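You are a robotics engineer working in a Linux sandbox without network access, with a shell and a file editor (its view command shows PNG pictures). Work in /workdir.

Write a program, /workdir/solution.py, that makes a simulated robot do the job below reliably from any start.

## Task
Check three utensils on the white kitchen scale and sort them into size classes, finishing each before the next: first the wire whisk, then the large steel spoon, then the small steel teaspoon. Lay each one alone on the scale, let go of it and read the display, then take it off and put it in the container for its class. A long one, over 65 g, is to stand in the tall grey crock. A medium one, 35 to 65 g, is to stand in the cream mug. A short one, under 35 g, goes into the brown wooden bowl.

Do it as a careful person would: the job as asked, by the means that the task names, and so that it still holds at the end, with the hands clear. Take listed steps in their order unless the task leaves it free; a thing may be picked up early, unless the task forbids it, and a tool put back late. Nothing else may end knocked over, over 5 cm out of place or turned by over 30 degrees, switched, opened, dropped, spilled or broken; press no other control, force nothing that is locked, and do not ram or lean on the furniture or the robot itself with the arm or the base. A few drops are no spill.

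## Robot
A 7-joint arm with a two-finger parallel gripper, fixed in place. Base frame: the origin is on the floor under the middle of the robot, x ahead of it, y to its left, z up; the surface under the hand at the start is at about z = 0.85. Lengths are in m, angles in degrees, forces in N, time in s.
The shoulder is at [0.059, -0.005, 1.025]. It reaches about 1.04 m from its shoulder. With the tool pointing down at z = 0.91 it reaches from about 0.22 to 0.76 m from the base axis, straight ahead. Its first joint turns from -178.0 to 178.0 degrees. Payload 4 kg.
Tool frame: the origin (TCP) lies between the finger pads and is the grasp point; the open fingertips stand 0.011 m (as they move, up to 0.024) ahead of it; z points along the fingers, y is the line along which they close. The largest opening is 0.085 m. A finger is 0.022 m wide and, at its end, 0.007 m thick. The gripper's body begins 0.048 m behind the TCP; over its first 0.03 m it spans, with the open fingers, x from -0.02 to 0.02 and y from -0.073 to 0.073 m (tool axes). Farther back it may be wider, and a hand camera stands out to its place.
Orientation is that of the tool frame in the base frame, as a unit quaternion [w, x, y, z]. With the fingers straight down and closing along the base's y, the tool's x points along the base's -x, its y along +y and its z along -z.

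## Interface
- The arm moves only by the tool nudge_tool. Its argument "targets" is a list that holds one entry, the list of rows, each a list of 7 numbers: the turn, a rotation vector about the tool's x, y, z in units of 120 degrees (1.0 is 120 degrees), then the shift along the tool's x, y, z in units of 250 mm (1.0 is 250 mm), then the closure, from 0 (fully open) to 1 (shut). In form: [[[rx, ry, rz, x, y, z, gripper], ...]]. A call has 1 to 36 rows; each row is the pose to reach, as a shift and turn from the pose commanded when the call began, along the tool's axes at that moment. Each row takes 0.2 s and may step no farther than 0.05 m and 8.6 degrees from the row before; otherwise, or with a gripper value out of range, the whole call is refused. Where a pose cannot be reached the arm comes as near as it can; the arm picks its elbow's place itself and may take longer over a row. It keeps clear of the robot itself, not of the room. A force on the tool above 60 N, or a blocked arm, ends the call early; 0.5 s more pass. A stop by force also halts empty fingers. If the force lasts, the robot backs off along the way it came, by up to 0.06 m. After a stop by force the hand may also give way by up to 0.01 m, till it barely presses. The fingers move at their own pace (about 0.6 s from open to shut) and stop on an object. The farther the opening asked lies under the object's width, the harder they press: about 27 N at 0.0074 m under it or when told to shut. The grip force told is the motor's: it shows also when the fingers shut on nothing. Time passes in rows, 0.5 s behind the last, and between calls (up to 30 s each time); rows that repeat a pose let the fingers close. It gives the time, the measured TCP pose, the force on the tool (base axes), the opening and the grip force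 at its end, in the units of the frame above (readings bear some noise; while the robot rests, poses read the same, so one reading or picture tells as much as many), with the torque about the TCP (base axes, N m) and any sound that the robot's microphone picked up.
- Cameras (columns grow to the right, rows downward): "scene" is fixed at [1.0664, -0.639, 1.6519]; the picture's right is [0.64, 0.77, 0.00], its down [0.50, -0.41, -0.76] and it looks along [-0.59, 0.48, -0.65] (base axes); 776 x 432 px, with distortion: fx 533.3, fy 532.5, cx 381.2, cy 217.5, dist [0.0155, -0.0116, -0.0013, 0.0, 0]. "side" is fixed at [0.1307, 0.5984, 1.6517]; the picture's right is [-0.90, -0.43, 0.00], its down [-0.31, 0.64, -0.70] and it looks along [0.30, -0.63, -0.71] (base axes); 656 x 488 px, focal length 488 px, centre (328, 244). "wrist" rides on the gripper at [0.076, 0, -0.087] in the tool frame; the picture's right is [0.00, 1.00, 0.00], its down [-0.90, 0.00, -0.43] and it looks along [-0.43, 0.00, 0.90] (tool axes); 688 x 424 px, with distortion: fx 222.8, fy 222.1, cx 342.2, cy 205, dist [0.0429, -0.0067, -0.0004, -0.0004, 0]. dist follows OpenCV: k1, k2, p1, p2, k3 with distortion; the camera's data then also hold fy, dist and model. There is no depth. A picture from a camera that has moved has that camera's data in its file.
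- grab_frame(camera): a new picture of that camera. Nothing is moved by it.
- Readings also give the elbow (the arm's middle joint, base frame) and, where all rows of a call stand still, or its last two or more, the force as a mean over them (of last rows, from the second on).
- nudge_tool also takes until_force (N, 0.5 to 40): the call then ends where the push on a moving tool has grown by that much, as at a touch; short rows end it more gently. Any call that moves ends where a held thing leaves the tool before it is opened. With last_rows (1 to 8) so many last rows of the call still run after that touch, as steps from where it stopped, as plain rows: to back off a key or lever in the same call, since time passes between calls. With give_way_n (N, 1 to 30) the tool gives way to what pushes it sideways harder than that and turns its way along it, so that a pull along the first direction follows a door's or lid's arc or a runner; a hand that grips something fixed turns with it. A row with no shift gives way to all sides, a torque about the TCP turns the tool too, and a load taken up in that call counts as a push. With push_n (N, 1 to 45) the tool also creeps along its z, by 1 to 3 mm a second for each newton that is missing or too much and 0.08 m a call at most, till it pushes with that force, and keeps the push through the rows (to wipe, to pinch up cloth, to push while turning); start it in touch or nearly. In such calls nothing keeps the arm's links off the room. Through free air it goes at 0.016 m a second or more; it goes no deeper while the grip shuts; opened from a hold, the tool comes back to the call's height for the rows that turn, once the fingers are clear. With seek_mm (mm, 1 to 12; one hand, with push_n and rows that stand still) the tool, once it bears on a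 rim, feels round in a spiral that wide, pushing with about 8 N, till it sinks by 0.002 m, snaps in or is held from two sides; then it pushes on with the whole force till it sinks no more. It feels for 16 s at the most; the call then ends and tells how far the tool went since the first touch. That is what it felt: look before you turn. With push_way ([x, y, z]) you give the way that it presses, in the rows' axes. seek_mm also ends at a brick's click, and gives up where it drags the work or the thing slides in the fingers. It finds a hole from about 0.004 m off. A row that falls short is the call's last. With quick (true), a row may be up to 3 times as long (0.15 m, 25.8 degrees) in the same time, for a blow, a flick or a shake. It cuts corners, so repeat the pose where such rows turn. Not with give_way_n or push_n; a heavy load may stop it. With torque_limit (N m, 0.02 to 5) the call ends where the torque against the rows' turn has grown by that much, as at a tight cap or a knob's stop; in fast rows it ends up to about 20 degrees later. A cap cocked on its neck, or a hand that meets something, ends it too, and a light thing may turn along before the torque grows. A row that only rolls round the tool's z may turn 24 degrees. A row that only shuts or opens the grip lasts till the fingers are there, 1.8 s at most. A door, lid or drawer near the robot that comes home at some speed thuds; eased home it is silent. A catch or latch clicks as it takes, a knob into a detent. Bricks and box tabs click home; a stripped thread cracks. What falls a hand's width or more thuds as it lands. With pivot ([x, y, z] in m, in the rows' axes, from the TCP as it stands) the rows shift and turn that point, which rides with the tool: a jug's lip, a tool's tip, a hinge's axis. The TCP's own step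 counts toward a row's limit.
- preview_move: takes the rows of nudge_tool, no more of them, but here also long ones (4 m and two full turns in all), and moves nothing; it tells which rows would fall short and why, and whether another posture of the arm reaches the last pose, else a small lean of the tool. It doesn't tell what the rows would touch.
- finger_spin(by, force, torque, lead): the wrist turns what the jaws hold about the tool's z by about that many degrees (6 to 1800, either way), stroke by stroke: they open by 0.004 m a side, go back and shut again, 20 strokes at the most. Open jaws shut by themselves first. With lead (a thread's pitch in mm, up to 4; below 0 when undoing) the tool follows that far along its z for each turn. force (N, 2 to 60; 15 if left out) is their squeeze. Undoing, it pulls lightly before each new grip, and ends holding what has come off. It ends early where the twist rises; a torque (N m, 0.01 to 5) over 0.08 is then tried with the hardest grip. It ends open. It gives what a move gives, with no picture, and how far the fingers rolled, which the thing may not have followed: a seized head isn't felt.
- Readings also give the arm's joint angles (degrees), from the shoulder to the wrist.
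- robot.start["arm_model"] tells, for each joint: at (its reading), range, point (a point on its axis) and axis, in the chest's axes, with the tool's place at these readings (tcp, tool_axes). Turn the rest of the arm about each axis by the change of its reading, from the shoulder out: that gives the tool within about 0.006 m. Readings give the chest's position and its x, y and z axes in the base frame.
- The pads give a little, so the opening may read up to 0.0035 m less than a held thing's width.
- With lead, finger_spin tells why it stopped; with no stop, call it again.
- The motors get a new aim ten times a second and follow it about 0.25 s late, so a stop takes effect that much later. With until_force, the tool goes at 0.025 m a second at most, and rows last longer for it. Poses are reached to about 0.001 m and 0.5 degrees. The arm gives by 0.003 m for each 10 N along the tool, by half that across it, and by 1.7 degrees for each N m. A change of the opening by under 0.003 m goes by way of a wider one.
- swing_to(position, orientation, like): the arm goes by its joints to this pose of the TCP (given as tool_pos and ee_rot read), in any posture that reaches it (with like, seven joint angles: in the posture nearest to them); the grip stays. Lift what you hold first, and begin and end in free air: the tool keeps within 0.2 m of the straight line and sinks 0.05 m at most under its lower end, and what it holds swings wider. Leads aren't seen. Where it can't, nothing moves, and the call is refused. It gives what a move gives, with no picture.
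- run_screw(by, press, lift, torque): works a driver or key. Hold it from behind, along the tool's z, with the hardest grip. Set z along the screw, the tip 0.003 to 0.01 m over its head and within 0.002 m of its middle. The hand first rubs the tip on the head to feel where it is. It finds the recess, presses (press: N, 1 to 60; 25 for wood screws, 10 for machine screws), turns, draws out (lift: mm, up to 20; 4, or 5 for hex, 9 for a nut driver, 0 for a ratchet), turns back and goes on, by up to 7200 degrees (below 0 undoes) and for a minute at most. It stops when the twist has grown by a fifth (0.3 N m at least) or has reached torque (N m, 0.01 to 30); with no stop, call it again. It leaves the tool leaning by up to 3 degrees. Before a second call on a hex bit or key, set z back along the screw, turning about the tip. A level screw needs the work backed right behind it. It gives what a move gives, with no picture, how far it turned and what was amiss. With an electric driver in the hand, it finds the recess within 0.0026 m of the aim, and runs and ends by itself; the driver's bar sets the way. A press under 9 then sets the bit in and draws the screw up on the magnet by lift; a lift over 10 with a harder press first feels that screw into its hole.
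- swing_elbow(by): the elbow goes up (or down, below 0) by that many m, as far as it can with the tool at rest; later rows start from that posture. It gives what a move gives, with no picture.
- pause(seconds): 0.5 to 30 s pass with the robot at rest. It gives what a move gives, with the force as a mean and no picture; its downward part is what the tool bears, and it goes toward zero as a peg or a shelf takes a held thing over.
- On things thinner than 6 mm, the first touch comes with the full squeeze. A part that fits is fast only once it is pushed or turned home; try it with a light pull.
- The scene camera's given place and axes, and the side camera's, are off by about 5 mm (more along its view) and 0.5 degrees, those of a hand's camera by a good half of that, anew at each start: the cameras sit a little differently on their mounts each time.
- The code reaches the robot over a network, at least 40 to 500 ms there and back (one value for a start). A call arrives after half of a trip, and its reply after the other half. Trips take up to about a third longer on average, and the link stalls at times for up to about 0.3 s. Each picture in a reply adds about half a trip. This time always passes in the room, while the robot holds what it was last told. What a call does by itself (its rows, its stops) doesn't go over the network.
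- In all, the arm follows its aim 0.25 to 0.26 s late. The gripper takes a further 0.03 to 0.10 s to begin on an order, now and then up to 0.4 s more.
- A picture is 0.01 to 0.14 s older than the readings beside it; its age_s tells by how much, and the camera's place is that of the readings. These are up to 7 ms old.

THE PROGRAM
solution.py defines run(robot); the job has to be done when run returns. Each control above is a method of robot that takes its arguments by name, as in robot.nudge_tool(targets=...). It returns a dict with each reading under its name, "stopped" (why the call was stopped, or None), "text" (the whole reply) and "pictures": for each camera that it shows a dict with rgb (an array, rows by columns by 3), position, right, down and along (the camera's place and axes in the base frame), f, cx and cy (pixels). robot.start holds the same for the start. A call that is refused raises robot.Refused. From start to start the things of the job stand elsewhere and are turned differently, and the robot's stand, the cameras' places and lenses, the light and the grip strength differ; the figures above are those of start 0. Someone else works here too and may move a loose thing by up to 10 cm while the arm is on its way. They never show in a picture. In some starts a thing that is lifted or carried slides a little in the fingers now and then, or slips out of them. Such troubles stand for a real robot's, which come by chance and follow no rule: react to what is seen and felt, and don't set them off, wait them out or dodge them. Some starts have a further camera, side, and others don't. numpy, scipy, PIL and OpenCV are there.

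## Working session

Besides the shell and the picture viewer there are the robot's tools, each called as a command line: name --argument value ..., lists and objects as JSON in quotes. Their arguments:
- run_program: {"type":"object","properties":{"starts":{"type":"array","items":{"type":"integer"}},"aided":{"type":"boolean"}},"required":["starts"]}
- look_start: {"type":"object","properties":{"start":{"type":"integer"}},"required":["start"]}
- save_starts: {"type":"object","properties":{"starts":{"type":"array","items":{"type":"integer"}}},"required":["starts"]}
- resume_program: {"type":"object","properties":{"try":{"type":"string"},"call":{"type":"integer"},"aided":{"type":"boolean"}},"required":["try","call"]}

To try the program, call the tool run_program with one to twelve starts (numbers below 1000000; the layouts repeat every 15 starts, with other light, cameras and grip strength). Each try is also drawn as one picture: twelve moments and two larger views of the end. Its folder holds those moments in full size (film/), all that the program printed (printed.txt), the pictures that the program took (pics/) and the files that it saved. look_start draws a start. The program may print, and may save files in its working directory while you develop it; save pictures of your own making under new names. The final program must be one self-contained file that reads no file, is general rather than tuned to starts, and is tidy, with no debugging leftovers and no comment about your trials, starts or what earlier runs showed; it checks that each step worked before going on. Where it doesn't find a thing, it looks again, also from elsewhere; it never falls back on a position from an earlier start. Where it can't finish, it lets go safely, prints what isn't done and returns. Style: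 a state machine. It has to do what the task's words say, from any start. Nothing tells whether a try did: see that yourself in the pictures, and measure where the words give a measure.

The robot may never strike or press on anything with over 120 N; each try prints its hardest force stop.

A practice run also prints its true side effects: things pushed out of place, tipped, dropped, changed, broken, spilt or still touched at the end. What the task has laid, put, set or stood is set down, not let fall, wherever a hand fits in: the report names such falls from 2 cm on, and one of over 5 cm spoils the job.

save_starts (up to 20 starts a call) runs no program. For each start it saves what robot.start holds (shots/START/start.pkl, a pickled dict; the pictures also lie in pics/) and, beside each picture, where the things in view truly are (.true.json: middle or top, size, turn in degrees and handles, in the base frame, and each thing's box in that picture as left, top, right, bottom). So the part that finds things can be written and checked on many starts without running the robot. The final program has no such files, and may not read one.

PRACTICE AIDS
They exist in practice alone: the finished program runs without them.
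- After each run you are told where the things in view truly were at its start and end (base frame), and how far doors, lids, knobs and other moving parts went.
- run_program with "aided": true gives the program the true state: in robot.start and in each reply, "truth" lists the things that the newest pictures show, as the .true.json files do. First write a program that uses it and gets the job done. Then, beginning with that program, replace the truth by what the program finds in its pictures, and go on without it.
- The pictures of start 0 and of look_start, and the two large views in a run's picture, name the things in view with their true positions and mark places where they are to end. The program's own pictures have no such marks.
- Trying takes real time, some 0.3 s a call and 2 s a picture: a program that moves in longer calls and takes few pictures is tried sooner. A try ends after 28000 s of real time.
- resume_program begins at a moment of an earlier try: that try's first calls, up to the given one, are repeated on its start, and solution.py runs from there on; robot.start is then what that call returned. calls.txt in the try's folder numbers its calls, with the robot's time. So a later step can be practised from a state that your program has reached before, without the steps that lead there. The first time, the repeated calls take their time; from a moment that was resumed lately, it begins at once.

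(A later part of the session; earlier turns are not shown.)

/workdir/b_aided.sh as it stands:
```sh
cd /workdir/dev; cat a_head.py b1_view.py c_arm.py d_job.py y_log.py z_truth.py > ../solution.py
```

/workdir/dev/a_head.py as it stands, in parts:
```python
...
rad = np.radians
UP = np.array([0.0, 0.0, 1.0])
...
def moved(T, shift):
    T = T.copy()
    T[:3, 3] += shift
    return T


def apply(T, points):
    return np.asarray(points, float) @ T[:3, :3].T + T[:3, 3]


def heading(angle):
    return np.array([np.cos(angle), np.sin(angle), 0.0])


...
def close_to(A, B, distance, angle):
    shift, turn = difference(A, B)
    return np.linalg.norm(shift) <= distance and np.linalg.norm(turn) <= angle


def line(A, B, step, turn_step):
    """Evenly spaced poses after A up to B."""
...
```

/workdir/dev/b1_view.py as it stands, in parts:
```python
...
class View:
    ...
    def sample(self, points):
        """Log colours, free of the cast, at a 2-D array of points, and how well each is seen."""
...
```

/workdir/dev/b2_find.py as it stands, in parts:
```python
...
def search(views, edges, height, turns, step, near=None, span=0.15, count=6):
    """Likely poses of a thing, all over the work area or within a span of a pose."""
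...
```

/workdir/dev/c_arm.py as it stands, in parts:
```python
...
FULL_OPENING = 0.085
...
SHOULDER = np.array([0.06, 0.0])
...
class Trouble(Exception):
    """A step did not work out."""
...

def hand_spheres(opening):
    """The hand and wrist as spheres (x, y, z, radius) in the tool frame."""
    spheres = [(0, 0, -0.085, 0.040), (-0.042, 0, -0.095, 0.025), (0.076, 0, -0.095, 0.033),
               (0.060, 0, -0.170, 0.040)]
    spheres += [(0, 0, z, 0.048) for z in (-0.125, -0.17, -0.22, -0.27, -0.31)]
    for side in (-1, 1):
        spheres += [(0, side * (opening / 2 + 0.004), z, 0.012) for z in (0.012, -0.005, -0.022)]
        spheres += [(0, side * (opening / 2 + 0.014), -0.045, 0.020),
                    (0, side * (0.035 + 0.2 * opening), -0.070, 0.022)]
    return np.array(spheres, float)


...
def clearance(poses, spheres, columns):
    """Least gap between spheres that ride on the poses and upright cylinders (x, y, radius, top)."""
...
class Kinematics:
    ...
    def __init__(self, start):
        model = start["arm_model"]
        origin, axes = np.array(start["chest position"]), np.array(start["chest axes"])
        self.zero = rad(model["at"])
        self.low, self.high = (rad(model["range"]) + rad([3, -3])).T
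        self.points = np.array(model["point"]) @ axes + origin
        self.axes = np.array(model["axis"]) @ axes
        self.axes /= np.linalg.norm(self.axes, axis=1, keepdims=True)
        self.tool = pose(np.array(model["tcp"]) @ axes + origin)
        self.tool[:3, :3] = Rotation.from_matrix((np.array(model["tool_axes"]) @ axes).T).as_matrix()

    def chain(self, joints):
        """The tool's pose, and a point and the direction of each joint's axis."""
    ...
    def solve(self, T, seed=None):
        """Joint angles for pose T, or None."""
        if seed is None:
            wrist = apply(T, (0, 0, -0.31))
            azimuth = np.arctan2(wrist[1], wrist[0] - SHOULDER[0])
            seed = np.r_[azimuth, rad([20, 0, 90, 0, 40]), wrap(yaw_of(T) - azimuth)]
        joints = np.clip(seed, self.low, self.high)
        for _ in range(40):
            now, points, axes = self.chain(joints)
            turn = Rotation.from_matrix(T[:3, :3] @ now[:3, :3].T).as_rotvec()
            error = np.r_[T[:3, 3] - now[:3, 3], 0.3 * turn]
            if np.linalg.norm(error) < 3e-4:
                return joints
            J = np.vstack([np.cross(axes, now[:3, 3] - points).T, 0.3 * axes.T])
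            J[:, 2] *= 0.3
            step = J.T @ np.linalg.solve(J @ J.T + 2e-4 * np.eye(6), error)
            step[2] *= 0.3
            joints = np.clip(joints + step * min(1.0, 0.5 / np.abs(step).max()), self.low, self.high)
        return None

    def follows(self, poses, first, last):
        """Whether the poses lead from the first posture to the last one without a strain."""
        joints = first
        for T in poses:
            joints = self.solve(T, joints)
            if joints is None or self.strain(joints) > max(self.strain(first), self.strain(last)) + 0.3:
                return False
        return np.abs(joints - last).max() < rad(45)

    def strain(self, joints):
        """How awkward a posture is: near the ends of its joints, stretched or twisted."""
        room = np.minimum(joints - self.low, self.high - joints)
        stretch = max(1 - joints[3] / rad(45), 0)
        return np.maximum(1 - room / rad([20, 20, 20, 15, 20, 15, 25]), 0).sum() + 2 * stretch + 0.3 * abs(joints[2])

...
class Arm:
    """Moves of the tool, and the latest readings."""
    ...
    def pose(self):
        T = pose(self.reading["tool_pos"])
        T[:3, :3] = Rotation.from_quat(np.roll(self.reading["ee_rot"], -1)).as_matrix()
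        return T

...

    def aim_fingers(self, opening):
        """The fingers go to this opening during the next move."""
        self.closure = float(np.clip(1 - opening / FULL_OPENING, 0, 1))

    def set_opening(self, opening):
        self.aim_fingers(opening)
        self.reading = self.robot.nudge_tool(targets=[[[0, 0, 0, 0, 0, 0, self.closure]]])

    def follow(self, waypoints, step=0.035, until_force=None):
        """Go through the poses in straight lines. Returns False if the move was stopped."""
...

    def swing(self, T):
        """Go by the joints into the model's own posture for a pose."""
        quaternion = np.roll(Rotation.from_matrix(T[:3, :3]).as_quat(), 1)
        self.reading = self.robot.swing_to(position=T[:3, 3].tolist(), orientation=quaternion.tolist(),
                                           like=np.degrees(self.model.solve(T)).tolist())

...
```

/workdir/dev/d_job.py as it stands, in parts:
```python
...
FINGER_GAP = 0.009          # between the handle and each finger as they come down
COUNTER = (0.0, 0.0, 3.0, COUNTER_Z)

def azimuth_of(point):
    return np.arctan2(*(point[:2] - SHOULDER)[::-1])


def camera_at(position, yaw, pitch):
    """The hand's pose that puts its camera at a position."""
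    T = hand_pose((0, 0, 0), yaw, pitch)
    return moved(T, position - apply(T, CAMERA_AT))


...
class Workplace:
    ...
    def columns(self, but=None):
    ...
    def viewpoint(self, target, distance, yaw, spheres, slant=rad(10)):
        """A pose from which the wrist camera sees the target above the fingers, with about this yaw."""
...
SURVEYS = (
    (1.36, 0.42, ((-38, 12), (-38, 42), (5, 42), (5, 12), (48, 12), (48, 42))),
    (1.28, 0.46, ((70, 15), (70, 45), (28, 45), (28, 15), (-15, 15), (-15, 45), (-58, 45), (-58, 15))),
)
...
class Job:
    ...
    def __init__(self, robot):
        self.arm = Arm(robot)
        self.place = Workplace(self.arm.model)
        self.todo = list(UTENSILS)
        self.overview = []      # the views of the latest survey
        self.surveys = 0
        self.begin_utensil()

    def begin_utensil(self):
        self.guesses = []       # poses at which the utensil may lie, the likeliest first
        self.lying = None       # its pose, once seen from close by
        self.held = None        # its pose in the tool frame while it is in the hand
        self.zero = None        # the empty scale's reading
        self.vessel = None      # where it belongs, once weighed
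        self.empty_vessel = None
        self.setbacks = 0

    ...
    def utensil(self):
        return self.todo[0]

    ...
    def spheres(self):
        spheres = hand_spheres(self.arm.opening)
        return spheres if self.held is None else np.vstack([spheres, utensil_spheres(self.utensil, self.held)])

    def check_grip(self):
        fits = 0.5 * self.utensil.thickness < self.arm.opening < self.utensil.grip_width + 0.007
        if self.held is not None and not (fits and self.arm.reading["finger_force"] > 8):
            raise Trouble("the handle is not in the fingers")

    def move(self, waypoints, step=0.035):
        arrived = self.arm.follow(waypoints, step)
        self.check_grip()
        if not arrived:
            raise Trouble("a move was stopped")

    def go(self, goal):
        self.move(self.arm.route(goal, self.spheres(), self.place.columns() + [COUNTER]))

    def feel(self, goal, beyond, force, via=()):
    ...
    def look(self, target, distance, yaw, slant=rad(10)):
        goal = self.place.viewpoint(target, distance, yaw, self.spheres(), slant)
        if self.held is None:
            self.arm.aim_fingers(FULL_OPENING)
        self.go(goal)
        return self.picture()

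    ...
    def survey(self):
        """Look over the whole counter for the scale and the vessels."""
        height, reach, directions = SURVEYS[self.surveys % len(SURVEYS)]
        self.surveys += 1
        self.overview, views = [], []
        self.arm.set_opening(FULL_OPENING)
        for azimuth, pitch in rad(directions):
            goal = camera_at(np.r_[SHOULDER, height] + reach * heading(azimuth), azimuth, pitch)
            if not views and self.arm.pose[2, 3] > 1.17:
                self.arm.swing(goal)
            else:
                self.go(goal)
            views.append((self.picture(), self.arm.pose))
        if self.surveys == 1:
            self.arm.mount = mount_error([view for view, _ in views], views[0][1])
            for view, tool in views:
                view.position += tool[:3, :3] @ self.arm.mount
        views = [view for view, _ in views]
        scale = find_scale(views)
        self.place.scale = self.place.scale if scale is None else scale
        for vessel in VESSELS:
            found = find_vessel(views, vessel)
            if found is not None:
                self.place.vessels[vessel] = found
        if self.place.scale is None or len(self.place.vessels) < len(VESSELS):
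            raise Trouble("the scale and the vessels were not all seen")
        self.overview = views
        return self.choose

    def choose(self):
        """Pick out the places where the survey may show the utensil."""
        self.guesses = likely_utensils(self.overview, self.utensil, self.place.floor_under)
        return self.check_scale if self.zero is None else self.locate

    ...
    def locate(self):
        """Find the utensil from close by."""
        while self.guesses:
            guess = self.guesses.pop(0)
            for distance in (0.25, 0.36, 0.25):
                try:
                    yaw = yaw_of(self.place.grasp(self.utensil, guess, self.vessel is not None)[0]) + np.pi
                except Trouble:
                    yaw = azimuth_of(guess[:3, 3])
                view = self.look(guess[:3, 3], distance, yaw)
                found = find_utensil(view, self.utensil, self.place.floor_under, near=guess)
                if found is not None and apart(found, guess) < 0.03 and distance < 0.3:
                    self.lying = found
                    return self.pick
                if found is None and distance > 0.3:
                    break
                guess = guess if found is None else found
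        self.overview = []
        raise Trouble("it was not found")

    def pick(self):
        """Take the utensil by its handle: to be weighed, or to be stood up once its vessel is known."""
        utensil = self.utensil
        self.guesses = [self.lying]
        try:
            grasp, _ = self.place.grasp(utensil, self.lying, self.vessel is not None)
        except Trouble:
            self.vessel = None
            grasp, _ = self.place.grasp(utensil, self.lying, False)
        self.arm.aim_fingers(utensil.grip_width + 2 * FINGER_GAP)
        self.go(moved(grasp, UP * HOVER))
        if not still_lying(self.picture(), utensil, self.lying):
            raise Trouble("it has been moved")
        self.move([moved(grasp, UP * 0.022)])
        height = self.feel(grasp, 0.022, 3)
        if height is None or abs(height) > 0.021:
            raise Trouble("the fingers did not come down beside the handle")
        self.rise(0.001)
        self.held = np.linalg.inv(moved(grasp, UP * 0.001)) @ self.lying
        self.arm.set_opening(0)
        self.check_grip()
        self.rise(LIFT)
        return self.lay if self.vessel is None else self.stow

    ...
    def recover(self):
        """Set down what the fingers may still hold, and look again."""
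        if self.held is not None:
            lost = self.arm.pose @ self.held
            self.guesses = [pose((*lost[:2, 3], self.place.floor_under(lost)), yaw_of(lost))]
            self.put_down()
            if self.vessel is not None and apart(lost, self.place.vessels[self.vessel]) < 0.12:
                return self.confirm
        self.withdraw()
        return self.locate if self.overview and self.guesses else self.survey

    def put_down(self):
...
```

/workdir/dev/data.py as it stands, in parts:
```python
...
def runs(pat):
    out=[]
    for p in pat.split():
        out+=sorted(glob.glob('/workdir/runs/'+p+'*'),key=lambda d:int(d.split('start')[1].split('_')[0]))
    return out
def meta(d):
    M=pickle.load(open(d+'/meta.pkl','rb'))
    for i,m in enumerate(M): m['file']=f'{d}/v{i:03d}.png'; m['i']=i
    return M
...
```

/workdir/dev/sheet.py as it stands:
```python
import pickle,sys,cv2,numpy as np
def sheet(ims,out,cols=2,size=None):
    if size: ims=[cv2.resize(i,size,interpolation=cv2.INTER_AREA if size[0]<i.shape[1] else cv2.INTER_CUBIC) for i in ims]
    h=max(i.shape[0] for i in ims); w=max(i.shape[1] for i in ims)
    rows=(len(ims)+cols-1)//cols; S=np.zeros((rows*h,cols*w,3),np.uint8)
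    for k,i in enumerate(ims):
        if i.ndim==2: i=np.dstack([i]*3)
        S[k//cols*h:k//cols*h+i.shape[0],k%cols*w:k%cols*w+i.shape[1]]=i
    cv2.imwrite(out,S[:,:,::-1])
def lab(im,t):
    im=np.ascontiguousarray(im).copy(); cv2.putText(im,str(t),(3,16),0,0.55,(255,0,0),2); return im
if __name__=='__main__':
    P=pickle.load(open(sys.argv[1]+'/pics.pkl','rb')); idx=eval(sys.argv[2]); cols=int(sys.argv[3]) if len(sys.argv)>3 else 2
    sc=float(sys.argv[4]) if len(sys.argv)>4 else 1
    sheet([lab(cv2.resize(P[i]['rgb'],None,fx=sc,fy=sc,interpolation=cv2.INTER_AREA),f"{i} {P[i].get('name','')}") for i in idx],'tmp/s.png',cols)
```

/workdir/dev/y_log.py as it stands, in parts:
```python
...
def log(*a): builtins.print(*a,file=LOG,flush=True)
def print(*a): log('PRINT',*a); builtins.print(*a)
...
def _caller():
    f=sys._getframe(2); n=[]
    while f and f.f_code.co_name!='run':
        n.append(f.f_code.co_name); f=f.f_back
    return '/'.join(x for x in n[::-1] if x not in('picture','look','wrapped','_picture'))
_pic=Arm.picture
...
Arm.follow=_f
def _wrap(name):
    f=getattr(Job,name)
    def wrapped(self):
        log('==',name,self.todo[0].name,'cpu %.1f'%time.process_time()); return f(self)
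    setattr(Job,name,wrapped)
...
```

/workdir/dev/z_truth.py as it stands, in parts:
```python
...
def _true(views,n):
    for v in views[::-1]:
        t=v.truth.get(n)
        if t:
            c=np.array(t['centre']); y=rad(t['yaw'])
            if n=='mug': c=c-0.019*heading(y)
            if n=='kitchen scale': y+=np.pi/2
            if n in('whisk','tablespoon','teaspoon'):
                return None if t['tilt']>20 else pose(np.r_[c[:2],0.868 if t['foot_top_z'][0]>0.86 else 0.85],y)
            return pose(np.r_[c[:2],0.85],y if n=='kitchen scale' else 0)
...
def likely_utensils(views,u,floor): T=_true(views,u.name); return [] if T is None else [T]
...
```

```bash
cd /workdir; cat > tmp/tr.py <<'E'
import sys,re; sys.path.insert(0,'dev')
from data import runs
for d in runs(sys.argv[1]):
    L=open(d+'/log.txt').read().split('\n'); last=None
    for i,l in enumerate(L):
        if l.startswith('PRINT') and not re.search(r' g, for|: in the',l) and l!=last:
            last=l if 'not found' in l else None
            print(d.split('start')[1],l[6:]); 
            p=[x for x in L[:i] if x.startswith('  mv')][-1]; print('     ',p[5:int(sys.argv[2]) if len(sys.argv)>2 else 220])
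            for x in L[max(i-3,0):i+12]:
                if 'MOVED' in x: print('     ',x)
E
python3 tmp/tr.py 009
```

```text
16 teaspoon: a move was stopped
      pick/go/move 265.7 [0.1061 0.4043 0.9121] [-0.4, -0.7, 0.1] 0.0254 0.0 [ 97  23  19 106  -9  53 -44] dz 0.0031 stopped in row 15: the arm was blocked (arm near the robot's body); the commanded pose is now the measur
18 whisk: a move was stopped
      locate/go/move 53.2 [ 0.3338 -0.1949  0.984 ] [0.2, -1.0, -0.6] 0.0853 0.1 [-175  -47  -88   98  -41  102  162] dz -0.0045 SHORT lder); short by 0.008 m and 2.0 degrees)
18 whisk: a move was stopped
      locate/go/move 94.4 [ 0.2842 -0.3367  1.1573] [-0.8, -0.9, 0.2] 0.0853 0.0 [-175  -21  -86   82  -28   88   44] dz 0.1688 SHORT der); short by 0.008 m and 4.0 degrees)
18 whisk: the handle is not in the fingers
      lay/go/move 152.3 [ 0.3628 -0.0848  0.9741] [0.7, 0.1, -0.2] 0.0003 35.6 [-77  22 -79 113  24  64 -59] dz 0.0361 stopped in row 16: the held thing left the tool; the commanded pose is now the measured one
         MOVED whisk [ 0.356 -0.166  0.873] [ 0.345 -0.062  0.87 ] 112.0 72
18 whisk: it was not found
      locate/go/move 170.0 [ 0.3368 -0.1312  1.0967] [0.5, -0.1, 0.7] 0.0854 0.2 [ -84   54 -113   88   31  106   78] 
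         MOVED whisk [ 0.356 -0.166  0.873] [ 0.345 -0.062  0.87 ] 112.0 72
18 Not done: whisk, tablespoon, teaspoon
      give_up/withdraw 500.5 [ 0.2773 -0.3463  1.1772] [-0.3, 0.3, -0.6] 0.0854 0.0 [-4  1 56 84 -2 81  3] 
20 tablespoon: it has been moved
      pick/go/move 162.1 [ 0.4036 -0.0343  0.9093] [-0.4, -0.2, 0.0] 0.0318 0.0 [ 32  19  48 118 -19  51  34] 
         MOVED tablespoon [ 0.442 -0.03   0.859] [0.513 0.017 0.859] 11.0 0
20 tablespoon: the handle is not in the fingers
      stow/go/move 235.7 [ 0.4621 -0.2285  1.0396] [1.3, 0.6, 0.2] 0.0 27.0 [ 17  32  77  88 -34  80 -64] dz -0.0791 stopped in row 7: the held thing left the tool; the commanded pose is now the measured one
         MOVED tablespoon [ 0.463 -0.196  0.877] [ 0.436 -0.224  0.877] 44.0 4
20 teaspoon: the handle is not in the fingers
      pick/rise/move 332.1 [0.3362 0.1869 0.9341] [-0.5, -0.8, 0.5] 0.0003 30.2 [ 84  18  64 118 -20  55 -60] 
         MOVED teaspoon [0.354 0.163 0.857] [0.353 0.167 0.857] -49.0 5
20 teaspoon: the handle is not in the fingers
      lay/move 372.3 [ 0.4903 -0.172   0.9137] [-0.6, -1.0, -0.1] 0.0 30.6 [ 20  45  73  96 -45  73 -73] dz 0.0007 stopped in row 2: the held thing left the tool; the commanded pose is now the measured one
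         MOVED teaspoon [0.353 0.167 0.857] [ 0.466 -0.19   0.875] -124.0 18
21 tablespoon: it has been moved
      pick/go/move 202.7 [0.4389 0.2024 0.9261] [0.4, 0.1, -0.3] 0.0315 0.0 [-13  43 -70  99  43  70  69] 
         MOVED tablespoon [0.468 0.174 0.877] [0.44  0.181 0.877] -47.0 0
26 tablespoon: the handle is not in the fingers
      pick/rise/move 185.3 [0.4224 0.2849 0.9342] [-0.7, 0.2, -0.1] 0.0 32.8 [174 -50 101  95  50  78 -94] 
         MOVED tablespoon [0.384 0.294 0.859] [0.391 0.293 0.859] 166.0 0
         MOVED strawberry [0.682 0.649 0.909] [0.72  0.622 0.891] 12.0 28
26 tablespoon: the handle is not in the fingers
      pick/rise/move 268.6 [ 0.4966 -0.1342  0.9523] [-1.1, -0.2, 0.6] 0.0002 32.7 [124 -35 122  94  32  69 -54] dz -0.0002 stopped in row 5: the held thing left the tool; the commanded pose is now the measured one
         MOVED tablespoon [ 0.469 -0.104  0.877] [ 0.472 -0.108  0.877] 134.0 0
27 whisk: the handle is not in the fingers
      pick/rise/move 54.0 [ 0.6477 -0.0487  0.9342] [0.8, 0.1, 0.7] 0.0002 20.4 [ 16  48  45  65 -32  79  -8] 
         MOVED whisk [ 0.711 -0.091  0.873] [ 0.715 -0.076  0.871] -32.0 36
27 whisk: it was not found
      locate/go/move 67.3 [ 0.617  -0.1364  1.0967] [0.4, 0.3, 0.1] 0.0853 0.0 [ -5  27  29  68 -30  78  60] 
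         MOVED whisk [ 0.711 -0.091  0.873] [ 0.715 -0.076  0.871] -32.0 36
27 Not done: whisk, tablespoon, teaspoon
      give_up/withdraw 409.5 [ 0.2777 -0.349   1.1766] [-0.4, -0.3, -0.5] 0.0853 0.0 [10  2 72 84 -3 80  4] 
28 tablespoon: the handle is not in the fingers
      pick/rise/move 173.0 [0.2525 0.3141 0.9342] [0.4, 0.6, -0.2] 0.0 28.1 [ 67  16  11 111  -4  54 -84] 
         MOVED tablespoon [0.287 0.294 0.859] [0.28  0.3   0.859] -29.0 0
28 tablespoon: the handle is not in the fingers
      lay/go/move 213.6 [0.3333 0.2775 0.9346] [-1.4, 0.2, 0.1] 0.0 28.0 [ 62  19  22 107  -9  56 -86] dz -0.0034 stopped in row 9: the held thing left the tool; the commanded pose is now the measured one
         MOVED tablespoon [0.28  0.3   0.859] [0.297 0.289 0.859] -34.0 0
28 teaspoon: the handle is not in the fingers
      pick/rise/move 382.6 [0.1774 0.5047 0.9346] [0.3, -0.1, -0.6] 0.0 27.9 [ 52  42 -47  80  31  72  52] 
         MOVED teaspoon [0.204 0.49  0.857] [0.179 0.508 0.857] -28.0 5
         MOVED strawberry [0.074 0.922 0.912] [0.009 0.934 0.888] -41.0 30
```

```bash
cd /workdir; for s in 18 26; do grep "mv " runs/009_start$s/log.txt | grep "/go/" | head -24 | sed -E 's/\[[-0-9., ]*,[-0-9., ]*\] [0-9.]+ [0-9.]+//; s/\/go\/move//' | cut -c1-130; echo; done;  grep "mv " runs/009_start16/log.txt | grep -B2 -A3 blocked | cut -c1-200
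```

```text
  mv survey 13.7 [ 0.392  -0.2585  1.2451]  [-22 -14  11  96   7  56  -6] 
  mv survey 17.6 [0.4828 0.0364 1.2436]  [ -3 -13  -5  96  -3  55   3] 
  mv survey 21.7 [0.42   0.03   1.2591]  [ -2   1  -6  68   0 100   1] 
  mv survey 25.5 [0.3064 0.2709 1.2586]  [ 21   3 -28  66   2 100  -1] 
  mv survey 29.3 [0.3413 0.3147 1.2451]  [ 18 -14 -20  95 -13  56  12] 
  mv check_scale/look_at_scale 37.6 [0.2332 0.1887 0.9771]  [ -30   -7  -92  124   15   58 -100] 
  mv check_scale/look_at_scale 39.5 [0.236  0.1882 0.9568]  [-40 -12 -97 126  11  52 -94] 
  mv locate 53.2 [ 0.3338 -0.1949  0.984 ]  [-175  -47  -88   98  -41  102  162] dz -0.0045 SHORT lder); short by 0.008 m and 2.0 
  mv survey 62.0 [0.1992 0.3839 1.1756]  [-55 -39 -62  81 -49 104  47] 
  mv survey 65.8 [0.2205 0.44   1.1655]  [-44 -44 -51 108 -74  82  64] 
  mv survey 69.6 [0.4736 0.2181 1.1646]  [-78 -37 -54 108 -68  71  60] 
  mv survey 73.6 [0.4201 0.1929 1.1762]  [-93 -34 -67  81 -44  99  43] 
  mv survey 77.6 [ 0.4553 -0.1075  1.1745]  [-134  -28  -74   81  -38   94   38] 
  mv survey 82.2 [ 0.512  -0.1187  1.1659]  [-111  -30  -57  108  -59   59   53] 
  mv survey 86.7 [ 0.3083 -0.3965  1.1635]  [-142  -21  -58  107  -46   47   42] 
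  mv survey 91.5 [ 0.2755 -0.3468  1.1773]  [-172  -19  -84   81  -26   87   27] 
  mv locate 94.4 [ 0.2842 -0.3367  1.1573]  [-175  -21  -86   82  -28   88   44] dz 0.1688 SHORT der); short by 0.008 m and 4.0 de
  mv survey 98.6 [ 0.3481 -0.2242  1.2612]  [-154  -20  -77   65  -28  107   28] 
  mv survey 102.5 [ 0.3918 -0.2591  1.2428]  [-122  -26  -44   95  -44   71   40] 
  mv survey 106.2 [0.4826 0.0354 1.2457]  [-97 -35 -43  95 -58  84  51] 
  mv survey 110.1 [0.4208 0.0317 1.2572]  [-113  -23  -70   67  -33  109   33] 
  mv survey 114.8 [0.3032 0.2695 1.2607]  [ -73   -5 -109   66   -7  101   10] 
  mv survey 118.5 [0.3426 0.3153 1.2437]  [ -69   19 -137   95   28   59  -23] 
  mv locate 127.2 [ 0.3477 -0.2499  0.9863]  [ -91   70 -109   90   48  102   72] 

  mv survey 13.2 [ 0.3928 -0.2595  1.2446]  [ -9 -15  19  96  12  56 -11] 
  mv survey 16.8 [0.4797 0.0372 1.2442]  [  9 -13   3  96   1  56  -1] 
  mv survey 20.1 [0.4233 0.0309 1.2594]  [  9   1   4  67   0 100   0] 
  mv survey 23.7 [0.303  0.2706 1.2574]  [ 30   2 -19  67   1 100  -1] 
  mv survey 27.3 [0.3429 0.3133 1.2457]  [ 28 -14 -13  96  -9  56   9] 
  mv check_scale/look_at_scale 34.0 [ 0.35   -0.1049  0.9771]  [ 10 -10  35 132  -5  38  29] 
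  mv check_scale/look_at_scale 37.5 [ 0.3644 -0.1416  0.9581]  [  4   7  52 124 -32  52  97] 
  mv locate 41.3 [ 0.2653 -0.4615  0.9864]  [-52  43  48  69 -42  98 147] 
  mv locate 43.6 [ 0.2223 -0.5036  1.0977]  [-60  39  54  56 -48 108 120] 
  mv locate 46.2 [ 0.2667 -0.5353  0.9894]  [-62  53  46  46 -47 107 142] 
  mv pick 58.1 [ 0.3664 -0.4097  0.9105]  [-14  62  89  87 -62  91 -29] 
  mv lay 68.8 [ 0.5241 -0.0529  0.9411]  [ 37  62 100  94 -62  97 -75] 
  mv weigh/look_at_scale 84.7 [ 0.3502 -0.1032  0.9775]  [ 74  20 127 132 -40  55  75] 
  mv weigh/look_at_scale 88.2 [ 0.3647 -0.1441  0.9564]  [ 73 -13 110 124 -10  44  74] 
  mv inspect/look_at_vessel 94.1 [0.7018 0.165  1.1567]  [173 -36 133  50  32  77 -13] 
  mv locate 103.0 [ 0.5276 -0.042   1.0061]  [ 162  -38  143   70   31   96 -152] 
  mv pick 113.8 [ 0.5248 -0.0472  0.9286]  [141 -57 100  86  57  96   3] 
  mv stow 126.2 [0.8692 0.2072 1.2442]  [172 -48 112  42  67  53 -23] 
  mv confirm/look_at_vessel 149.0 [0.7    0.1651 1.1583]  [166 -42 108  53  52  82 -22] 
  mv check_scale/look_at_scale 154.0 [ 0.3515 -0.1048  0.9758]  [ 69 -38  61 132  45  54 -31] 
  mv check_scale/look_at_scale 157.6 [ 0.3628 -0.1417  0.9585]  [ 78 -56  68 124  50  67   3] 
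  mv locate 166.6 [0.4666 0.2737 0.9886]  [174 -66  86  67  48 106  97] 
  mv pick 177.9 [0.4227 0.2839 0.9078]  [175 -48 108  98  48  71 -93] 
  mv locate 200.3 [0.4663 0.2744 0.9889]  [174 -65  87  67  47 105  97] 

  mv check_scale/look_at_scale/go/move 242.1 [0.3643 0.1363 0.956 ] [-0.4, -0.5, 0.0] 0.0852 0.1 [ 56  -2  41 131 -15  34  41] 
  mv locate/go/move 253.9 [0.2094 0.4616 0.9885] [-0.2, 0.1, 0.6] 0.0852 0.0 [ 68  38   8  66 -16  93 147] 
  mv pick/go/move 265.7 [0.1061 0.4043 0.9121] [-0.4, -0.7, 0.1] 0.0254 0.0 [ 97  23  19 106  -9  53 -44] dz 0.0031 stopped in row 15: the arm was blocked (arm near the robot's body); the commanded po
  mv recover/withdraw 266.9 [0.1063 0.4039 0.95  ] [-0.2, 0.0, 1.1] 0.0254 0.1 [ 98  20  19 102  -8  60 -45] 
  mv locate/go/move 278.1 [0.2095 0.4619 0.9887] [-0.1, -0.1, -0.5] 0.0856 0.1 [ 54  40 -22  65   0  91 134] 
  mv pick/go/move 290.1 [0.1066 0.411  0.9094] [-0.6, -0.1, 0.4] 0.0267 0.0 [ 94  23  14 105  -6  53 -51] 
```

```bash
cd /workdir; python3 - <<'E'
s=open('dev/c_arm.py').read()
a=s.index('    def swing(self')
s=s[:a]+'''    def swing(self, T, joints):
        """Go by the joints to a pose in a given posture. Returns False if the move was stopped."""
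        quaternion = np.roll(Rotation.from_matrix(T[:3, :3]).as_quat(), 1)
        self.reading = self.robot.swing_to(position=T[:3, 3].tolist(), orientation=quaternion.tolist(),
                                           like=np.degrees(joints).tolist())
        return not self.reading["stopped"] and close_to(self.pose, T, 0.008, rad(3))

    def ways(self, goal):
        """Ways to the goal, the lowest first: a pose to rise to, and (pose, joints) to swing through above the goal."""
        start, goal_joints = self.pose, self.model.solve(goal)
        lower = min(start[2, 3], goal[2, 3])
        for level in np.arange(lower, max(lower, 1.32) + 0.01, 0.04) if goal_joints is not None else ():
            rise, fall = (moved(T, UP * max(level - T[2, 3], 0)) for T in (start, goal))
            first, last = self.model.solve(rise, self.joints), self.model.solve(fall, goal_joints)
            if first is None or last is None:
                continue
            halfway = self.model.chain((first + last) / 2)[0]
            middle = (rise + fall)[:3, 3] / 2
            vias = [moved(halfway, middle - bend * heading(azimuth_of(middle)) - halfway[:3, 3]) for bend in (0, 0.1)]
            direct = np.linalg.norm(halfway[:3, 3] - middle) < 0.04
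            for via in [None, *vias] if direct else [*vias, None]:
                stops = [] if via is None else [(via, self.model.solve(via, (first + last) / 2))]
                if all(joints is not None and self.model.strain(joints) < 1.5 for _, joints in stops):
                    yield (rise, first), stops + [(fall, last)]

    def route(self, goal, spheres, columns):
        """The first way on which the spheres keep well clear of the columns, else the clearest."""
        wanted = min(0.035, *(clearance([T], spheres, columns) - 0.003 for T in (self.pose, goal)))
        best, best_gap = None, min(wanted, 0.005)
        for (rise, joints), stops in self.ways(goal):
            poses = line(self.pose, rise, 0.03, 1) + line(stops[-1][0], goal, 0.03, 1)
            for T, following in stops:
                count = int(np.abs(following - joints).max() / rad(3)) + 2
                poses += [self.model.chain(between)[0] for between in np.linspace(joints, following, count)[1:-1]]
                joints = following
            gap = clearance(poses, spheres, columns)
            if gap > best_gap or gap >= wanted:
                best, best_gap = (rise, stops), gap
            if gap >= wanted:
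                break
        if best is None:
            raise Trouble("there is no clear way for the arm")
        return best

    def travel(self, goal, spheres, columns):
        """Go up, across and down to the goal. Returns False if a move was stopped."""
        rise, stops = self.route(goal, spheres, columns)
        return ((close_to(self.pose, rise, 0.004, rad(2)) or self.follow([rise]))
                and all(self.swing(T, joints) for T, joints in stops)
                and (close_to(self.pose, goal, 0.004, rad(2)) or self.follow([goal])))


'''
a=s.index('    def follows(self'); b=s.index('    def strain(self')
s=s[:a]+s[b:]
s=s.replace('''            azimuth = np.arctan2(wrist[1], wrist[0] - SHOULDER[0])
''','''            azimuth = azimuth_of(wrist)
''').replace('''            wrist = apply(T, (0, 0, -0.31))
            azimuth = azimuth_of(wrist)
''','''            azimuth = azimuth_of(apply(T, (0, 0, -0.31)))
''').replace('''            J[:, 2] *= 0.3
            step = J.T @ np.linalg.solve(J @ J.T + 2e-4 * np.eye(6), error)
            step[2] *= 0.3
''','''            willing = np.where((joints <= self.low) | (joints >= self.high), 0.05, (1, 1, 0.3, 1, 1, 1, 1))
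            J *= willing
            step = willing * (J.T @ np.linalg.solve(J @ J.T + 2e-4 * np.eye(6), error))
''').replace('''        self.points = np.array(model["point"])''','''        self.high[0] = rad(82)      # the upper arm stays off the camera post
        self.points = np.array(model["point"])''').replace("rad([20, 20, 20, 15, 20, 15, 25])","rad([5, 20, 20, 15, 20, 15, 25])")
s=s.replace('''def hand_spheres(''','''def azimuth_of(point):
    return np.arctan2(point[1] - SHOULDER[1], point[0] - SHOULDER[0])


def hand_spheres(''')
s=s.replace('''    def aim_fingers(self, opening):
        """The fingers go to this opening during the next move."""
        self.closure = float(np.clip(1 - opening / FULL_OPENING, 0, 1))

    def set_opening(self, opening):
        self.aim_fingers(opening)
''','''    def set_opening(self, opening):
        self.closure = float(np.clip(1 - opening / FULL_OPENING, 0, 1))
''')
open('dev/c_arm.py','w').write(s)
s=open('dev/d_job.py').read()
s=s.replace('''def azimuth_of(point):
    return np.arctan2(*(point[:2] - SHOULDER)[::-1])


''','')
s=s.replace('''    def move(self, waypoints, step=0.035):
        arrived = self.arm.follow(waypoints, step)
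        self.check_grip()
        if not arrived:
            raise Trouble("a move was stopped")

    def go(self, goal):
        self.move(self.arm.route(goal, self.spheres(), self.place.columns() + [COUNTER]))
''','''    def check_move(self, arrived):
        self.check_grip()
        if not arrived:
            raise Trouble("a move was stopped")

    def move(self, waypoints, step=0.035):
        self.check_move(self.arm.follow(waypoints, step))

    def go(self, goal):
        self.check_move(self.arm.travel(goal, self.spheres(), self.place.columns() + [COUNTER]))
''').replace('''        goal = self.place.viewpoint(target, distance, yaw, self.spheres(), slant)
        if self.held is None:
            self.arm.aim_fingers(FULL_OPENING)
        self.go(goal)
''','''        spheres = hand_spheres(FULL_OPENING) if self.held is None else self.spheres()
        self.go(self.place.viewpoint(target, distance, yaw, spheres, slant))
        if self.held is None and self.arm.closure > 0:
            self.arm.set_opening(FULL_OPENING)
''').replace('''            goal = camera_at(np.r_[SHOULDER, height] + reach * heading(azimuth), azimuth, pitch)
            if not views and self.arm.pose[2, 3] > 1.17:
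                self.arm.swing(goal)
            else:
                self.go(goal)
''','''            self.go(camera_at(np.r_[SHOULDER, height] + reach * heading(azimuth), azimuth, pitch))
''').replace("self.arm.aim_fingers(utensil.grip_width + 2 * FINGER_GAP)","self.arm.set_opening(utensil.grip_width + 2 * FINGER_GAP)")
open('dev/d_job.py','w').write(s)
s=open('dev/y_log.py').read()
s=s.replace('''def _wrap(name)''','''_swing=Arm.swing
def _s(self,T,j):
    t0=self.reading['t']; j0=self.joints
    try: ok=_swing(self,T,j)
    except self.robot.Refused as e: log('  mv REFUSED',_caller(),T[:3,3].round(3),np.degrees(j).round(),e); raise
    r=self.reading
    log('  mv SW',_caller(),'%.1fs'%(r['t']-t0),'%.0f deg'%np.degrees(abs(j-j0).max()),np.round(r['tool_pos'],3),r['grip_width'],np.round(r['joint angles']).astype(int),'off %.0f'%np.degrees(abs(self.joints-j).max()),'%.1f'%(1000*np.linalg.norm((self.pose-T)[:3,3])),'' if ok else (r['stopped'] or 'SHORT '+r['text'][-200:]))
    return ok
Arm.swing=_s
def _wrap(name)''').replace("('picture','look','wrapped','_picture')","('picture','look','wrapped','_picture','go','move','travel','<genexpr>')")
open('dev/y_log.py','w').write(s)
s=open('dev/z_truth.py').read()
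s=s.replace("None if t['tilt']>20 else","None if t['foot_top_z'][1]-t['foot_top_z'][0]>0.06 else")
open('dev/z_truth.py','w').write(s)
E
sh b_aided.sh
```

```text
(no output)
```

run_program --starts '[18,27,16]' --aided true

```text
start 18: the program ran to its end; ended at 484 s after 194 calls; force stops 0; side effects: none; picture: runs/010_start18/film.png
truly, at the start (base frame, m): whisk middle [0.356, -0.166, 0.873], turned 84.0 degrees; kitchen scale pan top [0.34, 0.15, 0.868], turned -90.0 degrees; utensil crock middle [0.665, 0.23, 0.93], turned -180.0 degrees; tablespoon middle [0.252, 0.33, 0.859], turned 0.0 degrees; mug middle [0.545, 0.083, 0.897], turned -46.0 degrees; teaspoon middle [0.32, 0.624, 0.857], turned 135.0 degrees; wooden bowl middle [0.614, 0.511, 0.882], turned -172.0 degrees; trivet middle [0.527, -0.125, 0.859], turned -86.0 degrees; kitchen scale tare button middle [0.236, 0.095, 0.869], slid to -0.0 (shut 0.0, open 0.002); kitchen scale middle [0.322, 0.15, 0.859], turned -90.0 degrees
truly, at the end (base frame, m): whisk middle [0.677, 0.238, 0.97], turned -156.0 degrees; kitchen scale pan top [0.34, 0.15, 0.868], turned -90.0 degrees; utensil crock middle [0.665, 0.23, 0.93], turned -180.0 degrees; tablespoon middle [0.552, 0.072, 0.934], turned 131.0 degrees; mug middle [0.545, 0.083, 0.897], turned -46.0 degrees; teaspoon middle [0.639, 0.535, 0.895], turned -137.0 degrees; wooden bowl middle [0.615, 0.511, 0.882], turned -170.0 degrees; enamel milk pot middle [0.859, 0.272, 0.9], turned -115.0 degrees; kitchen scale middle [0.322, 0.15, 0.859], turned -90.0 degrees; cereal tin lid middle [0.945, 0.55, 0.989], turned -84.0 degrees; cereal tin middle [0.945, 0.55, 0.92], turned -84.0 degrees
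truly, parts that move: kitchen scale tare button slides from 0 (shut) to 2 (open) mm: -0 at the start, -0 to -0 on the way, -0 at the end; left hot plate heat dial turns from 210 (shut) to 0 (open) degrees: 210 at the start, 210 to 210 on the way, 210 at the end; dial turns from 0 (shut) to 355 (open) degrees: 0 at the start, 0 to 0 on the way, 0 at the end
whisk: it found no way there; nothing moved
whisk: 75 g, for the crock
whisk: in the crock
tablespoon: 46 g, for the mug
tablespoon: in the mug
teaspoon: it has been moved
teaspoon: 24 g, for the bowl
teaspoon: in the bowl

start 27: the program ran to its end; ended at 92 s after 48 calls; force stops 0; side effects: none; picture: runs/010_start27/film.png
truly, at the start (base frame, m): whisk middle [0.711, -0.091, 0.873], turned -33.0 degrees; kitchen scale pan top [0.495, 0.167, 0.868], turned -45.0 degrees; utensil crock middle [0.631, 0.443, 0.93], turned 57.0 degrees; tablespoon middle [0.312, 0.107, 0.859], turned 129.0 degrees; mug middle [0.755, 0.265, 0.897], turned -130.0 degrees; teaspoon middle [0.161, 0.474, 0.857], turned 145.0 degrees; wooden bowl middle [0.379, 0.639, 0.882], turned 146.0 degrees; kitchen scale tare button middle [0.46, 0.055, 0.869], slid to -0.0 (shut 0.0, open 0.002); kitchen scale middle [0.482, 0.154, 0.859], turned -45.0 degrees
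truly, at the end (base frame, m): whisk middle [0.496, 0.166, 0.891], turned -91.0 degrees; kitchen scale pan top [0.495, 0.167, 0.868], turned -45.0 degrees; utensil crock middle [0.631, 0.443, 0.93], turned 57.0 degrees; tablespoon middle [0.312, 0.107, 0.859], turned 129.0 degrees; mug middle [0.755, 0.265, 0.897], turned -130.0 degrees; teaspoon middle [0.161, 0.474, 0.857], turned 145.0 degrees; wooden bowl middle [0.379, 0.639, 0.882], turned 146.0 degrees; kitchen scale tare button middle [0.46, 0.055, 0.869], slid to -0.0 (shut 0.0, open 0.002); kitchen scale middle [0.482, 0.154, 0.859], turned -45.0 degrees; trivet middle [0.822, 0.105, 0.859], turned -41.0 degrees
truly, parts that move: kitchen scale tare button slides from 0 (shut) to 2 (open) mm: -0 at the start, -0 to -0 on the way, -0 at the end
whisk: it found no way there; nothing moved
whisk: it found no way there; nothing moved
CRASH

start 16: the program ran to its end; ended at 408 s after 190 calls; force stops 0; side effects: none; picture: runs/010_start16/film.png
truly, at the start (base frame, m): whisk middle [0.583, -0.024, 0.873], turned 90.0 degrees; kitchen scale pan top [0.445, 0.217, 0.868], turned -45.0 degrees; utensil crock middle [0.441, 0.654, 0.93], turned 52.0 degrees; tablespoon middle [0.235, 0.306, 0.859], turned 32.0 degrees; mug middle [0.692, 0.335, 0.897], turned 123.0 degrees; teaspoon middle [0.133, 0.424, 0.857], turned 26.0 degrees; wooden bowl middle [0.242, 0.564, 0.882], turned 47.0 degrees
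truly, at the end (base frame, m): whisk middle [0.456, 0.675, 0.978], turned -124.0 degrees; kitchen scale pan top [0.445, 0.217, 0.868], turned -45.0 degrees; utensil crock middle [0.441, 0.654, 0.93], turned 52.0 degrees; tablespoon middle [0.729, 0.334, 0.934], turned -151.0 degrees; mug middle [0.692, 0.335, 0.897], turned 123.0 degrees; teaspoon middle [0.254, 0.599, 0.895], turned -81.0 degrees; wooden bowl middle [0.242, 0.564, 0.882], turned 47.0 degrees; kitchen scale middle [0.432, 0.205, 0.859], turned -45.0 degrees
truly, parts that move: kitchen scale tare button slides from 0 (shut) to 2 (open) mm: -0 at the start, -0 to -0 on the way, -0 at the end; left hot plate heat dial turns from 210 (shut) to 0 (open) degrees: 210 at the start, 210 to 210 on the way, 210 at the end; dial turns from 0 (shut) to 355 (open) degrees: 0 at the start, 0 to 0 on the way, 0 at the end; right hot plate heat dial turns from 210 (shut) to 0 (open) degrees: 210 at the start, 210 to 210 on the way, 210 at the end
whisk: 75 g, for the crock
whisk: in the crock
tablespoon: 46 g, for the mug
tablespoon: in the mug
teaspoon: the handle is not in the fingers
teaspoon: 24 g, for the bowl
teaspoon: in the bowl
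```

```bash
cd /workdir; grep "SW\|REF" runs/010_start18/log.txt | head -34 | cut -c6-150; echo; tail -32 runs/010_start27/log.txt | cut -c1-200 | grep -v "^    \|File"; grep -h "SW" runs/010_start1[68]/log.txt | grep -o "off [0-9]*" | sort -k2 -n | uniq -c | tail -5
```

```text
SW survey 4.1s 60 deg [ 0.36  -0.138  1.23 ] 0.0853 [-75  -7 -40  79  -8  93 -74] off 1 0.4 
SW survey 4.8s 75 deg [ 0.346 -0.224  1.259] 0.0853 [-57   2 -20  67   1 100   0] off 20 0.3 
REFUSED survey [ 0.392 -0.26   1.244] [-38. -13.  -0.  96.  -0.  55.   0.] it found no way there; nothing moved
SW survey 3.7s 60 deg [0.273 0.081 1.218] 0.0853 [  3 -20  -9  91  -4  95   3] off 0 0.3 
SW survey 3.9s 66 deg [0.2   0.384 1.176] 0.0853 [ 58   3 -12  82   1  81   0] off 12 0.3 
SW survey 3.8s 46 deg [0.22  0.439 1.165] 0.0853 [ 69  -8   0 109  -1  35   1] off 0 0.3 
SW survey 3.5s 42 deg [0.473 0.219 1.166] 0.0853 [ 29  -8   1 109  -1  35   1] off 1 0.9 
SW survey 3.8s 46 deg [0.422 0.192 1.176] 0.0853 [28  2  1 82  0 80  1] off 1 0.7 
SW survey 3.4s 44 deg [ 0.455 -0.106  1.176] 0.0853 [-12   2   4  82   0  81   0] off 4 0.5 
SW survey 3.9s 46 deg [ 0.511 -0.121  1.165] 0.0853 [-12  -8   3 109   0  35   0] off 3 0.6 
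SW survey 3.4s 46 deg [ 0.308 -0.396  1.165] 0.0853 [-56  -8   2 109   0  34   0] off 3 0.5 
SW survey 3.9s 46 deg [ 0.276 -0.347  1.177] 0.0853 [-55   2   4  82   0  81   1] off 4 0.8 
SW check_scale/look_at_scale 5.0s 53 deg [ 0.255 -0.078  1.077] 0.0853 [ -2 -21   4 118  11  76 -43] off 1 0.5 
SW check_scale/look_at_scale 4.6s 75 deg [0.232 0.19  0.977] 0.0853 [  68    0   -3  125   22   62 -113] off 5 0.3 
SW check_scale/look_at_scale 2.0s 5 deg [0.236 0.188 0.957] 0.0853 [  67    2   -3  127   24   58 -114] off 5 0.4 
SW locate 8.6s 136 deg [ 0.291 -0.031  0.973] 0.0853 [  8   2   9 120   6  67  22] off 11 0.3 
SW locate 6.9s 118 deg [ 0.347 -0.25   0.988] 0.0853 [-53  23  -1  92 -14  80 140] off 0 0.2 
SW pick 10.9s 196 deg [ 0.348 -0.241  0.909] 0.0383 [-38  19   3 112  -1  50 -55] off 3 0.4 
SW lay 2.8s 35 deg [ 0.37  -0.018  1.015] 0.0205 [ -8   3  -5 110   0  67 -22] off 5 0.7 
SW lay 2.8s 39 deg [0.393 0.203 1.015] 0.0205 [30 13 -1 98  0 69 13] off 1 0.6 
SW weigh/look_at_scale 7.3s 126 deg [0.233 0.19  0.977] 0.0379 [  66    0   -6  125   22   62 -113] off 7 0.5 
SW weigh/look_at_scale 1.8s 7 deg [0.236 0.188 0.957] 0.0851 [  65    2   -5  127   24   58 -114] off 7 0.2 
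SW inspect/look_at_vessel 5.5s 69 deg [0.402 0.19  1.058] 0.0851 [ 32   3  -3 103   9  62 -45] off 1 0.6 
SW inspect/look_at_vessel 3.3s 45 deg [0.568 0.193 1.158] 0.0851 [20 13 -2 77  1 65 -1] off 2 0.6 
SW locate 8.9s 134 deg [0.318 0.232 1.007] 0.0851 [  56   17    1   98   15   79 -135] off 0 0.4 
SW pick 8.2s 145 deg [0.397 0.206 0.928] 0.0377 [32 27 -2 95  3 70  9] off 2 0.4 
SW stow 2.8s 35 deg [0.472 0.189 1.198] 0.0202 [26  3  2 80  0 74  8] off 2 0.8 
SW stow 3.2s 45 deg [0.729 0.254 1.243] 0.0202 [21 19  0 73 -1 29  1] off 1 0.9 
SW confirm/look_at_vessel 3.6s 52 deg [0.567 0.193 1.158] 0.0379 [20 12  0 78  0 64  0] off 1 0.2 
SW check_scale/look_at_scale 3.8s 45 deg [0.4   0.191 1.068] 0.0852 [ 32   3  -3 102   9  64 -45] off 4 0.5 
SW check_scale/look_at_scale 4.4s 68 deg [0.233 0.19  0.977] 0.0852 [  51    0  -20  124   22   61 -113] off 22 0.6 
SW check_scale/look_at_scale 2.7s 22 deg [0.236 0.188 0.957] 0.0852 [  68    1   -3  127   24   57 -114] off 4 0.4 
SW locate 14.3s 256 deg [0.337 0.33  0.989] 0.0852 [ 38  30  -4  80 -11  85 140] off 4 0.5 
SW pick 11.3s 205 deg [0.212 0.33  0.909] 0.0314 [ 66  18   1 114  -1  49 -64] off 1 0.6 

  pic 10 pick wrist
  mv pick 60.2 [ 0.6482 -0.0508  0.8961] [0.1, 0.3, 0.0] 0.0384 0.2 [ -4  45   1  66   0  68 -28] 
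  mv pick/feel 63.0 [ 0.6479 -0.0495  0.8727] [-0.2, -0.3, 1.3] 0.0384 0.1 [ -5  46   0  68   0  65 -28] dz 0.0207 stopped in row 11: the force on the tool
  mv pick/rise 63.9 [ 0.6482 -0.0495  0.8738] [0.6, 1.0, -0.2] 0.0384 0.1 [ -5  46   1  68   0  65 -28] 
  mv pick/rise 66.6 [ 0.648  -0.0499  0.9332] [-0.5, 0.9, -1.7] 0.0207 24.6 [ -5  43   1  63   0  74 -28] 
== lay whisk cpu 2.0
  mv SW lay 5.6s 91 deg [0.495 0.242 0.938] 0.0207 [  31   31    3   85   -1   64 -118] off 3 0.5 
  mv lay 73.3 [0.4948 0.2412 0.9131] [-0.4, 0.0, -0.2] 0.0207 24.6 [  30   32    2   88   -2   60 -117] 
  mv lay/feel 75.0 [0.4946 0.2425 0.9055] [-1.2, -0.4, -0.6] 0.0207 25.1 [  31   33    3   88   -2   59 -118] dz 0.0205 stopped in row 5: the force on the tool 
  mv lay/feel 77.1 [0.4938 0.2414 0.8926] [-0.6, -0.4, 1.5] 0.0207 24.9 [  31   34    3   90   -2   57 -118] dz 0.0076 stopped in row 8: the force on the tool 
  mv lay/rise 79.5 [0.4947 0.2406 0.9337] [-1.0, -0.6, 0.4] 0.0383 0.0 [  31   31    3   86   -2   63 -117] 
== weigh whisk cpu 2.1
  mv SW weigh/look_at_scale 9.6s 174 deg [0.412 0.084 0.977] 0.0383 [ -4   3  -6 122 -20  43  56] off 4 0.3 
  pic 11 weigh/look_at_scale wrist
   MOVED whisk [ 0.711 -0.091  0.873] [0.496 0.166 0.891] -91.0 0
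  mv SW weigh/look_at_scale 1.4s 4 deg [0.414 0.086 0.957] 0.0849 [ -4   5  -6 124 -21  39  58] off 4 0.4 
  pic 12 weigh/look_at_scale wrist
Traceback (most recent call last):
TypeError: unsupported operand type(s) for -: 'int' and 'NoneType'

PRINT CRASH
      1 off 14
      1 off 16
      1 off 17
      2 off 20
      2 off 22
```

```bash
cd /workdir; python3 - <<'E'
s=open('dev/c_arm.py').read()
s=s.replace('''        self.reading = self.robot.swing_to(position=T[:3, 3].tolist(), orientation=quaternion.tolist(),
                                           like=np.degrees(joints).tolist())
''','''        try:
            self.reading = self.robot.swing_to(position=T[:3, 3].tolist(), orientation=quaternion.tolist(),
                                               like=np.degrees(joints).tolist())
        except self.robot.Refused:
            return self.follow(self.model.between(self.joints, joints) + [T])
''').replace('''                count = int(np.abs(following - joints).max() / rad(3)) + 2
                poses += [self.model.chain(between)[0] for between in np.linspace(joints, following, count)[1:-1]]
''','''                poses += self.model.between(joints, following)
''').replace('''    def strain(self''','''    def between(self, first, last):
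        """The tool's poses on the way from one posture to another."""
        count = int(np.abs(last - first).max() / rad(3)) + 2
        return [self.chain(joints)[0] for joints in np.linspace(first, last, count)[1:-1]]

    def strain(self''')
open('dev/c_arm.py','w').write(s)
s=open('dev/d_job.py').read()
s=s.replace("self.vessel is not None)[0]) + np.pi","self.vessel is not None)[0])")
s=s.replace("(1.36, 0.42, ((-38, 12)","(1.36, 0.46, ((-38, 12)").replace("(1.28, 0.46, ((70","(1.28, 0.50, ((70")
s=s.replace('''            self.zero = None
            raise Trouble("the pan was not felt")''','''            self.overview = []
            raise Trouble("the pan was not felt")''')
s=s.replace('''        return self.locate if self.overview and self.guesses else self.survey
''','''        return self.choose if self.overview else self.survey
''').replace('''        self.guesses = likely_utensils(self.overview, self.utensil, self.place.floor_under)
''','''        self.guesses = self.guesses or likely_utensils(self.overview, self.utensil, self.place.floor_under)
''')
open('dev/d_job.py','w').write(s)
E
sh b_aided.sh; python3 - <<'E'
import sys; sys.path.insert(0,'/workdir/dev')
from data import *
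import random; random.seed(1)
L=[m for d in runs('008 009 010') for m in meta(d) if m['tag']=='locate']; P=[m for d in runs('008 009 010') for m in meta(d) if m['tag']=='pick']
print(len(L),len(P))
sheet([cv2.resize(cv2.imread(m['file'])[:,:,::-1],(450,277),interpolation=cv2.INTER_AREA) for m in random.sample(L,8)+random.sample(P,8)],'/workdir/tmp/s.png',4)
E
```

```text
137 114
```

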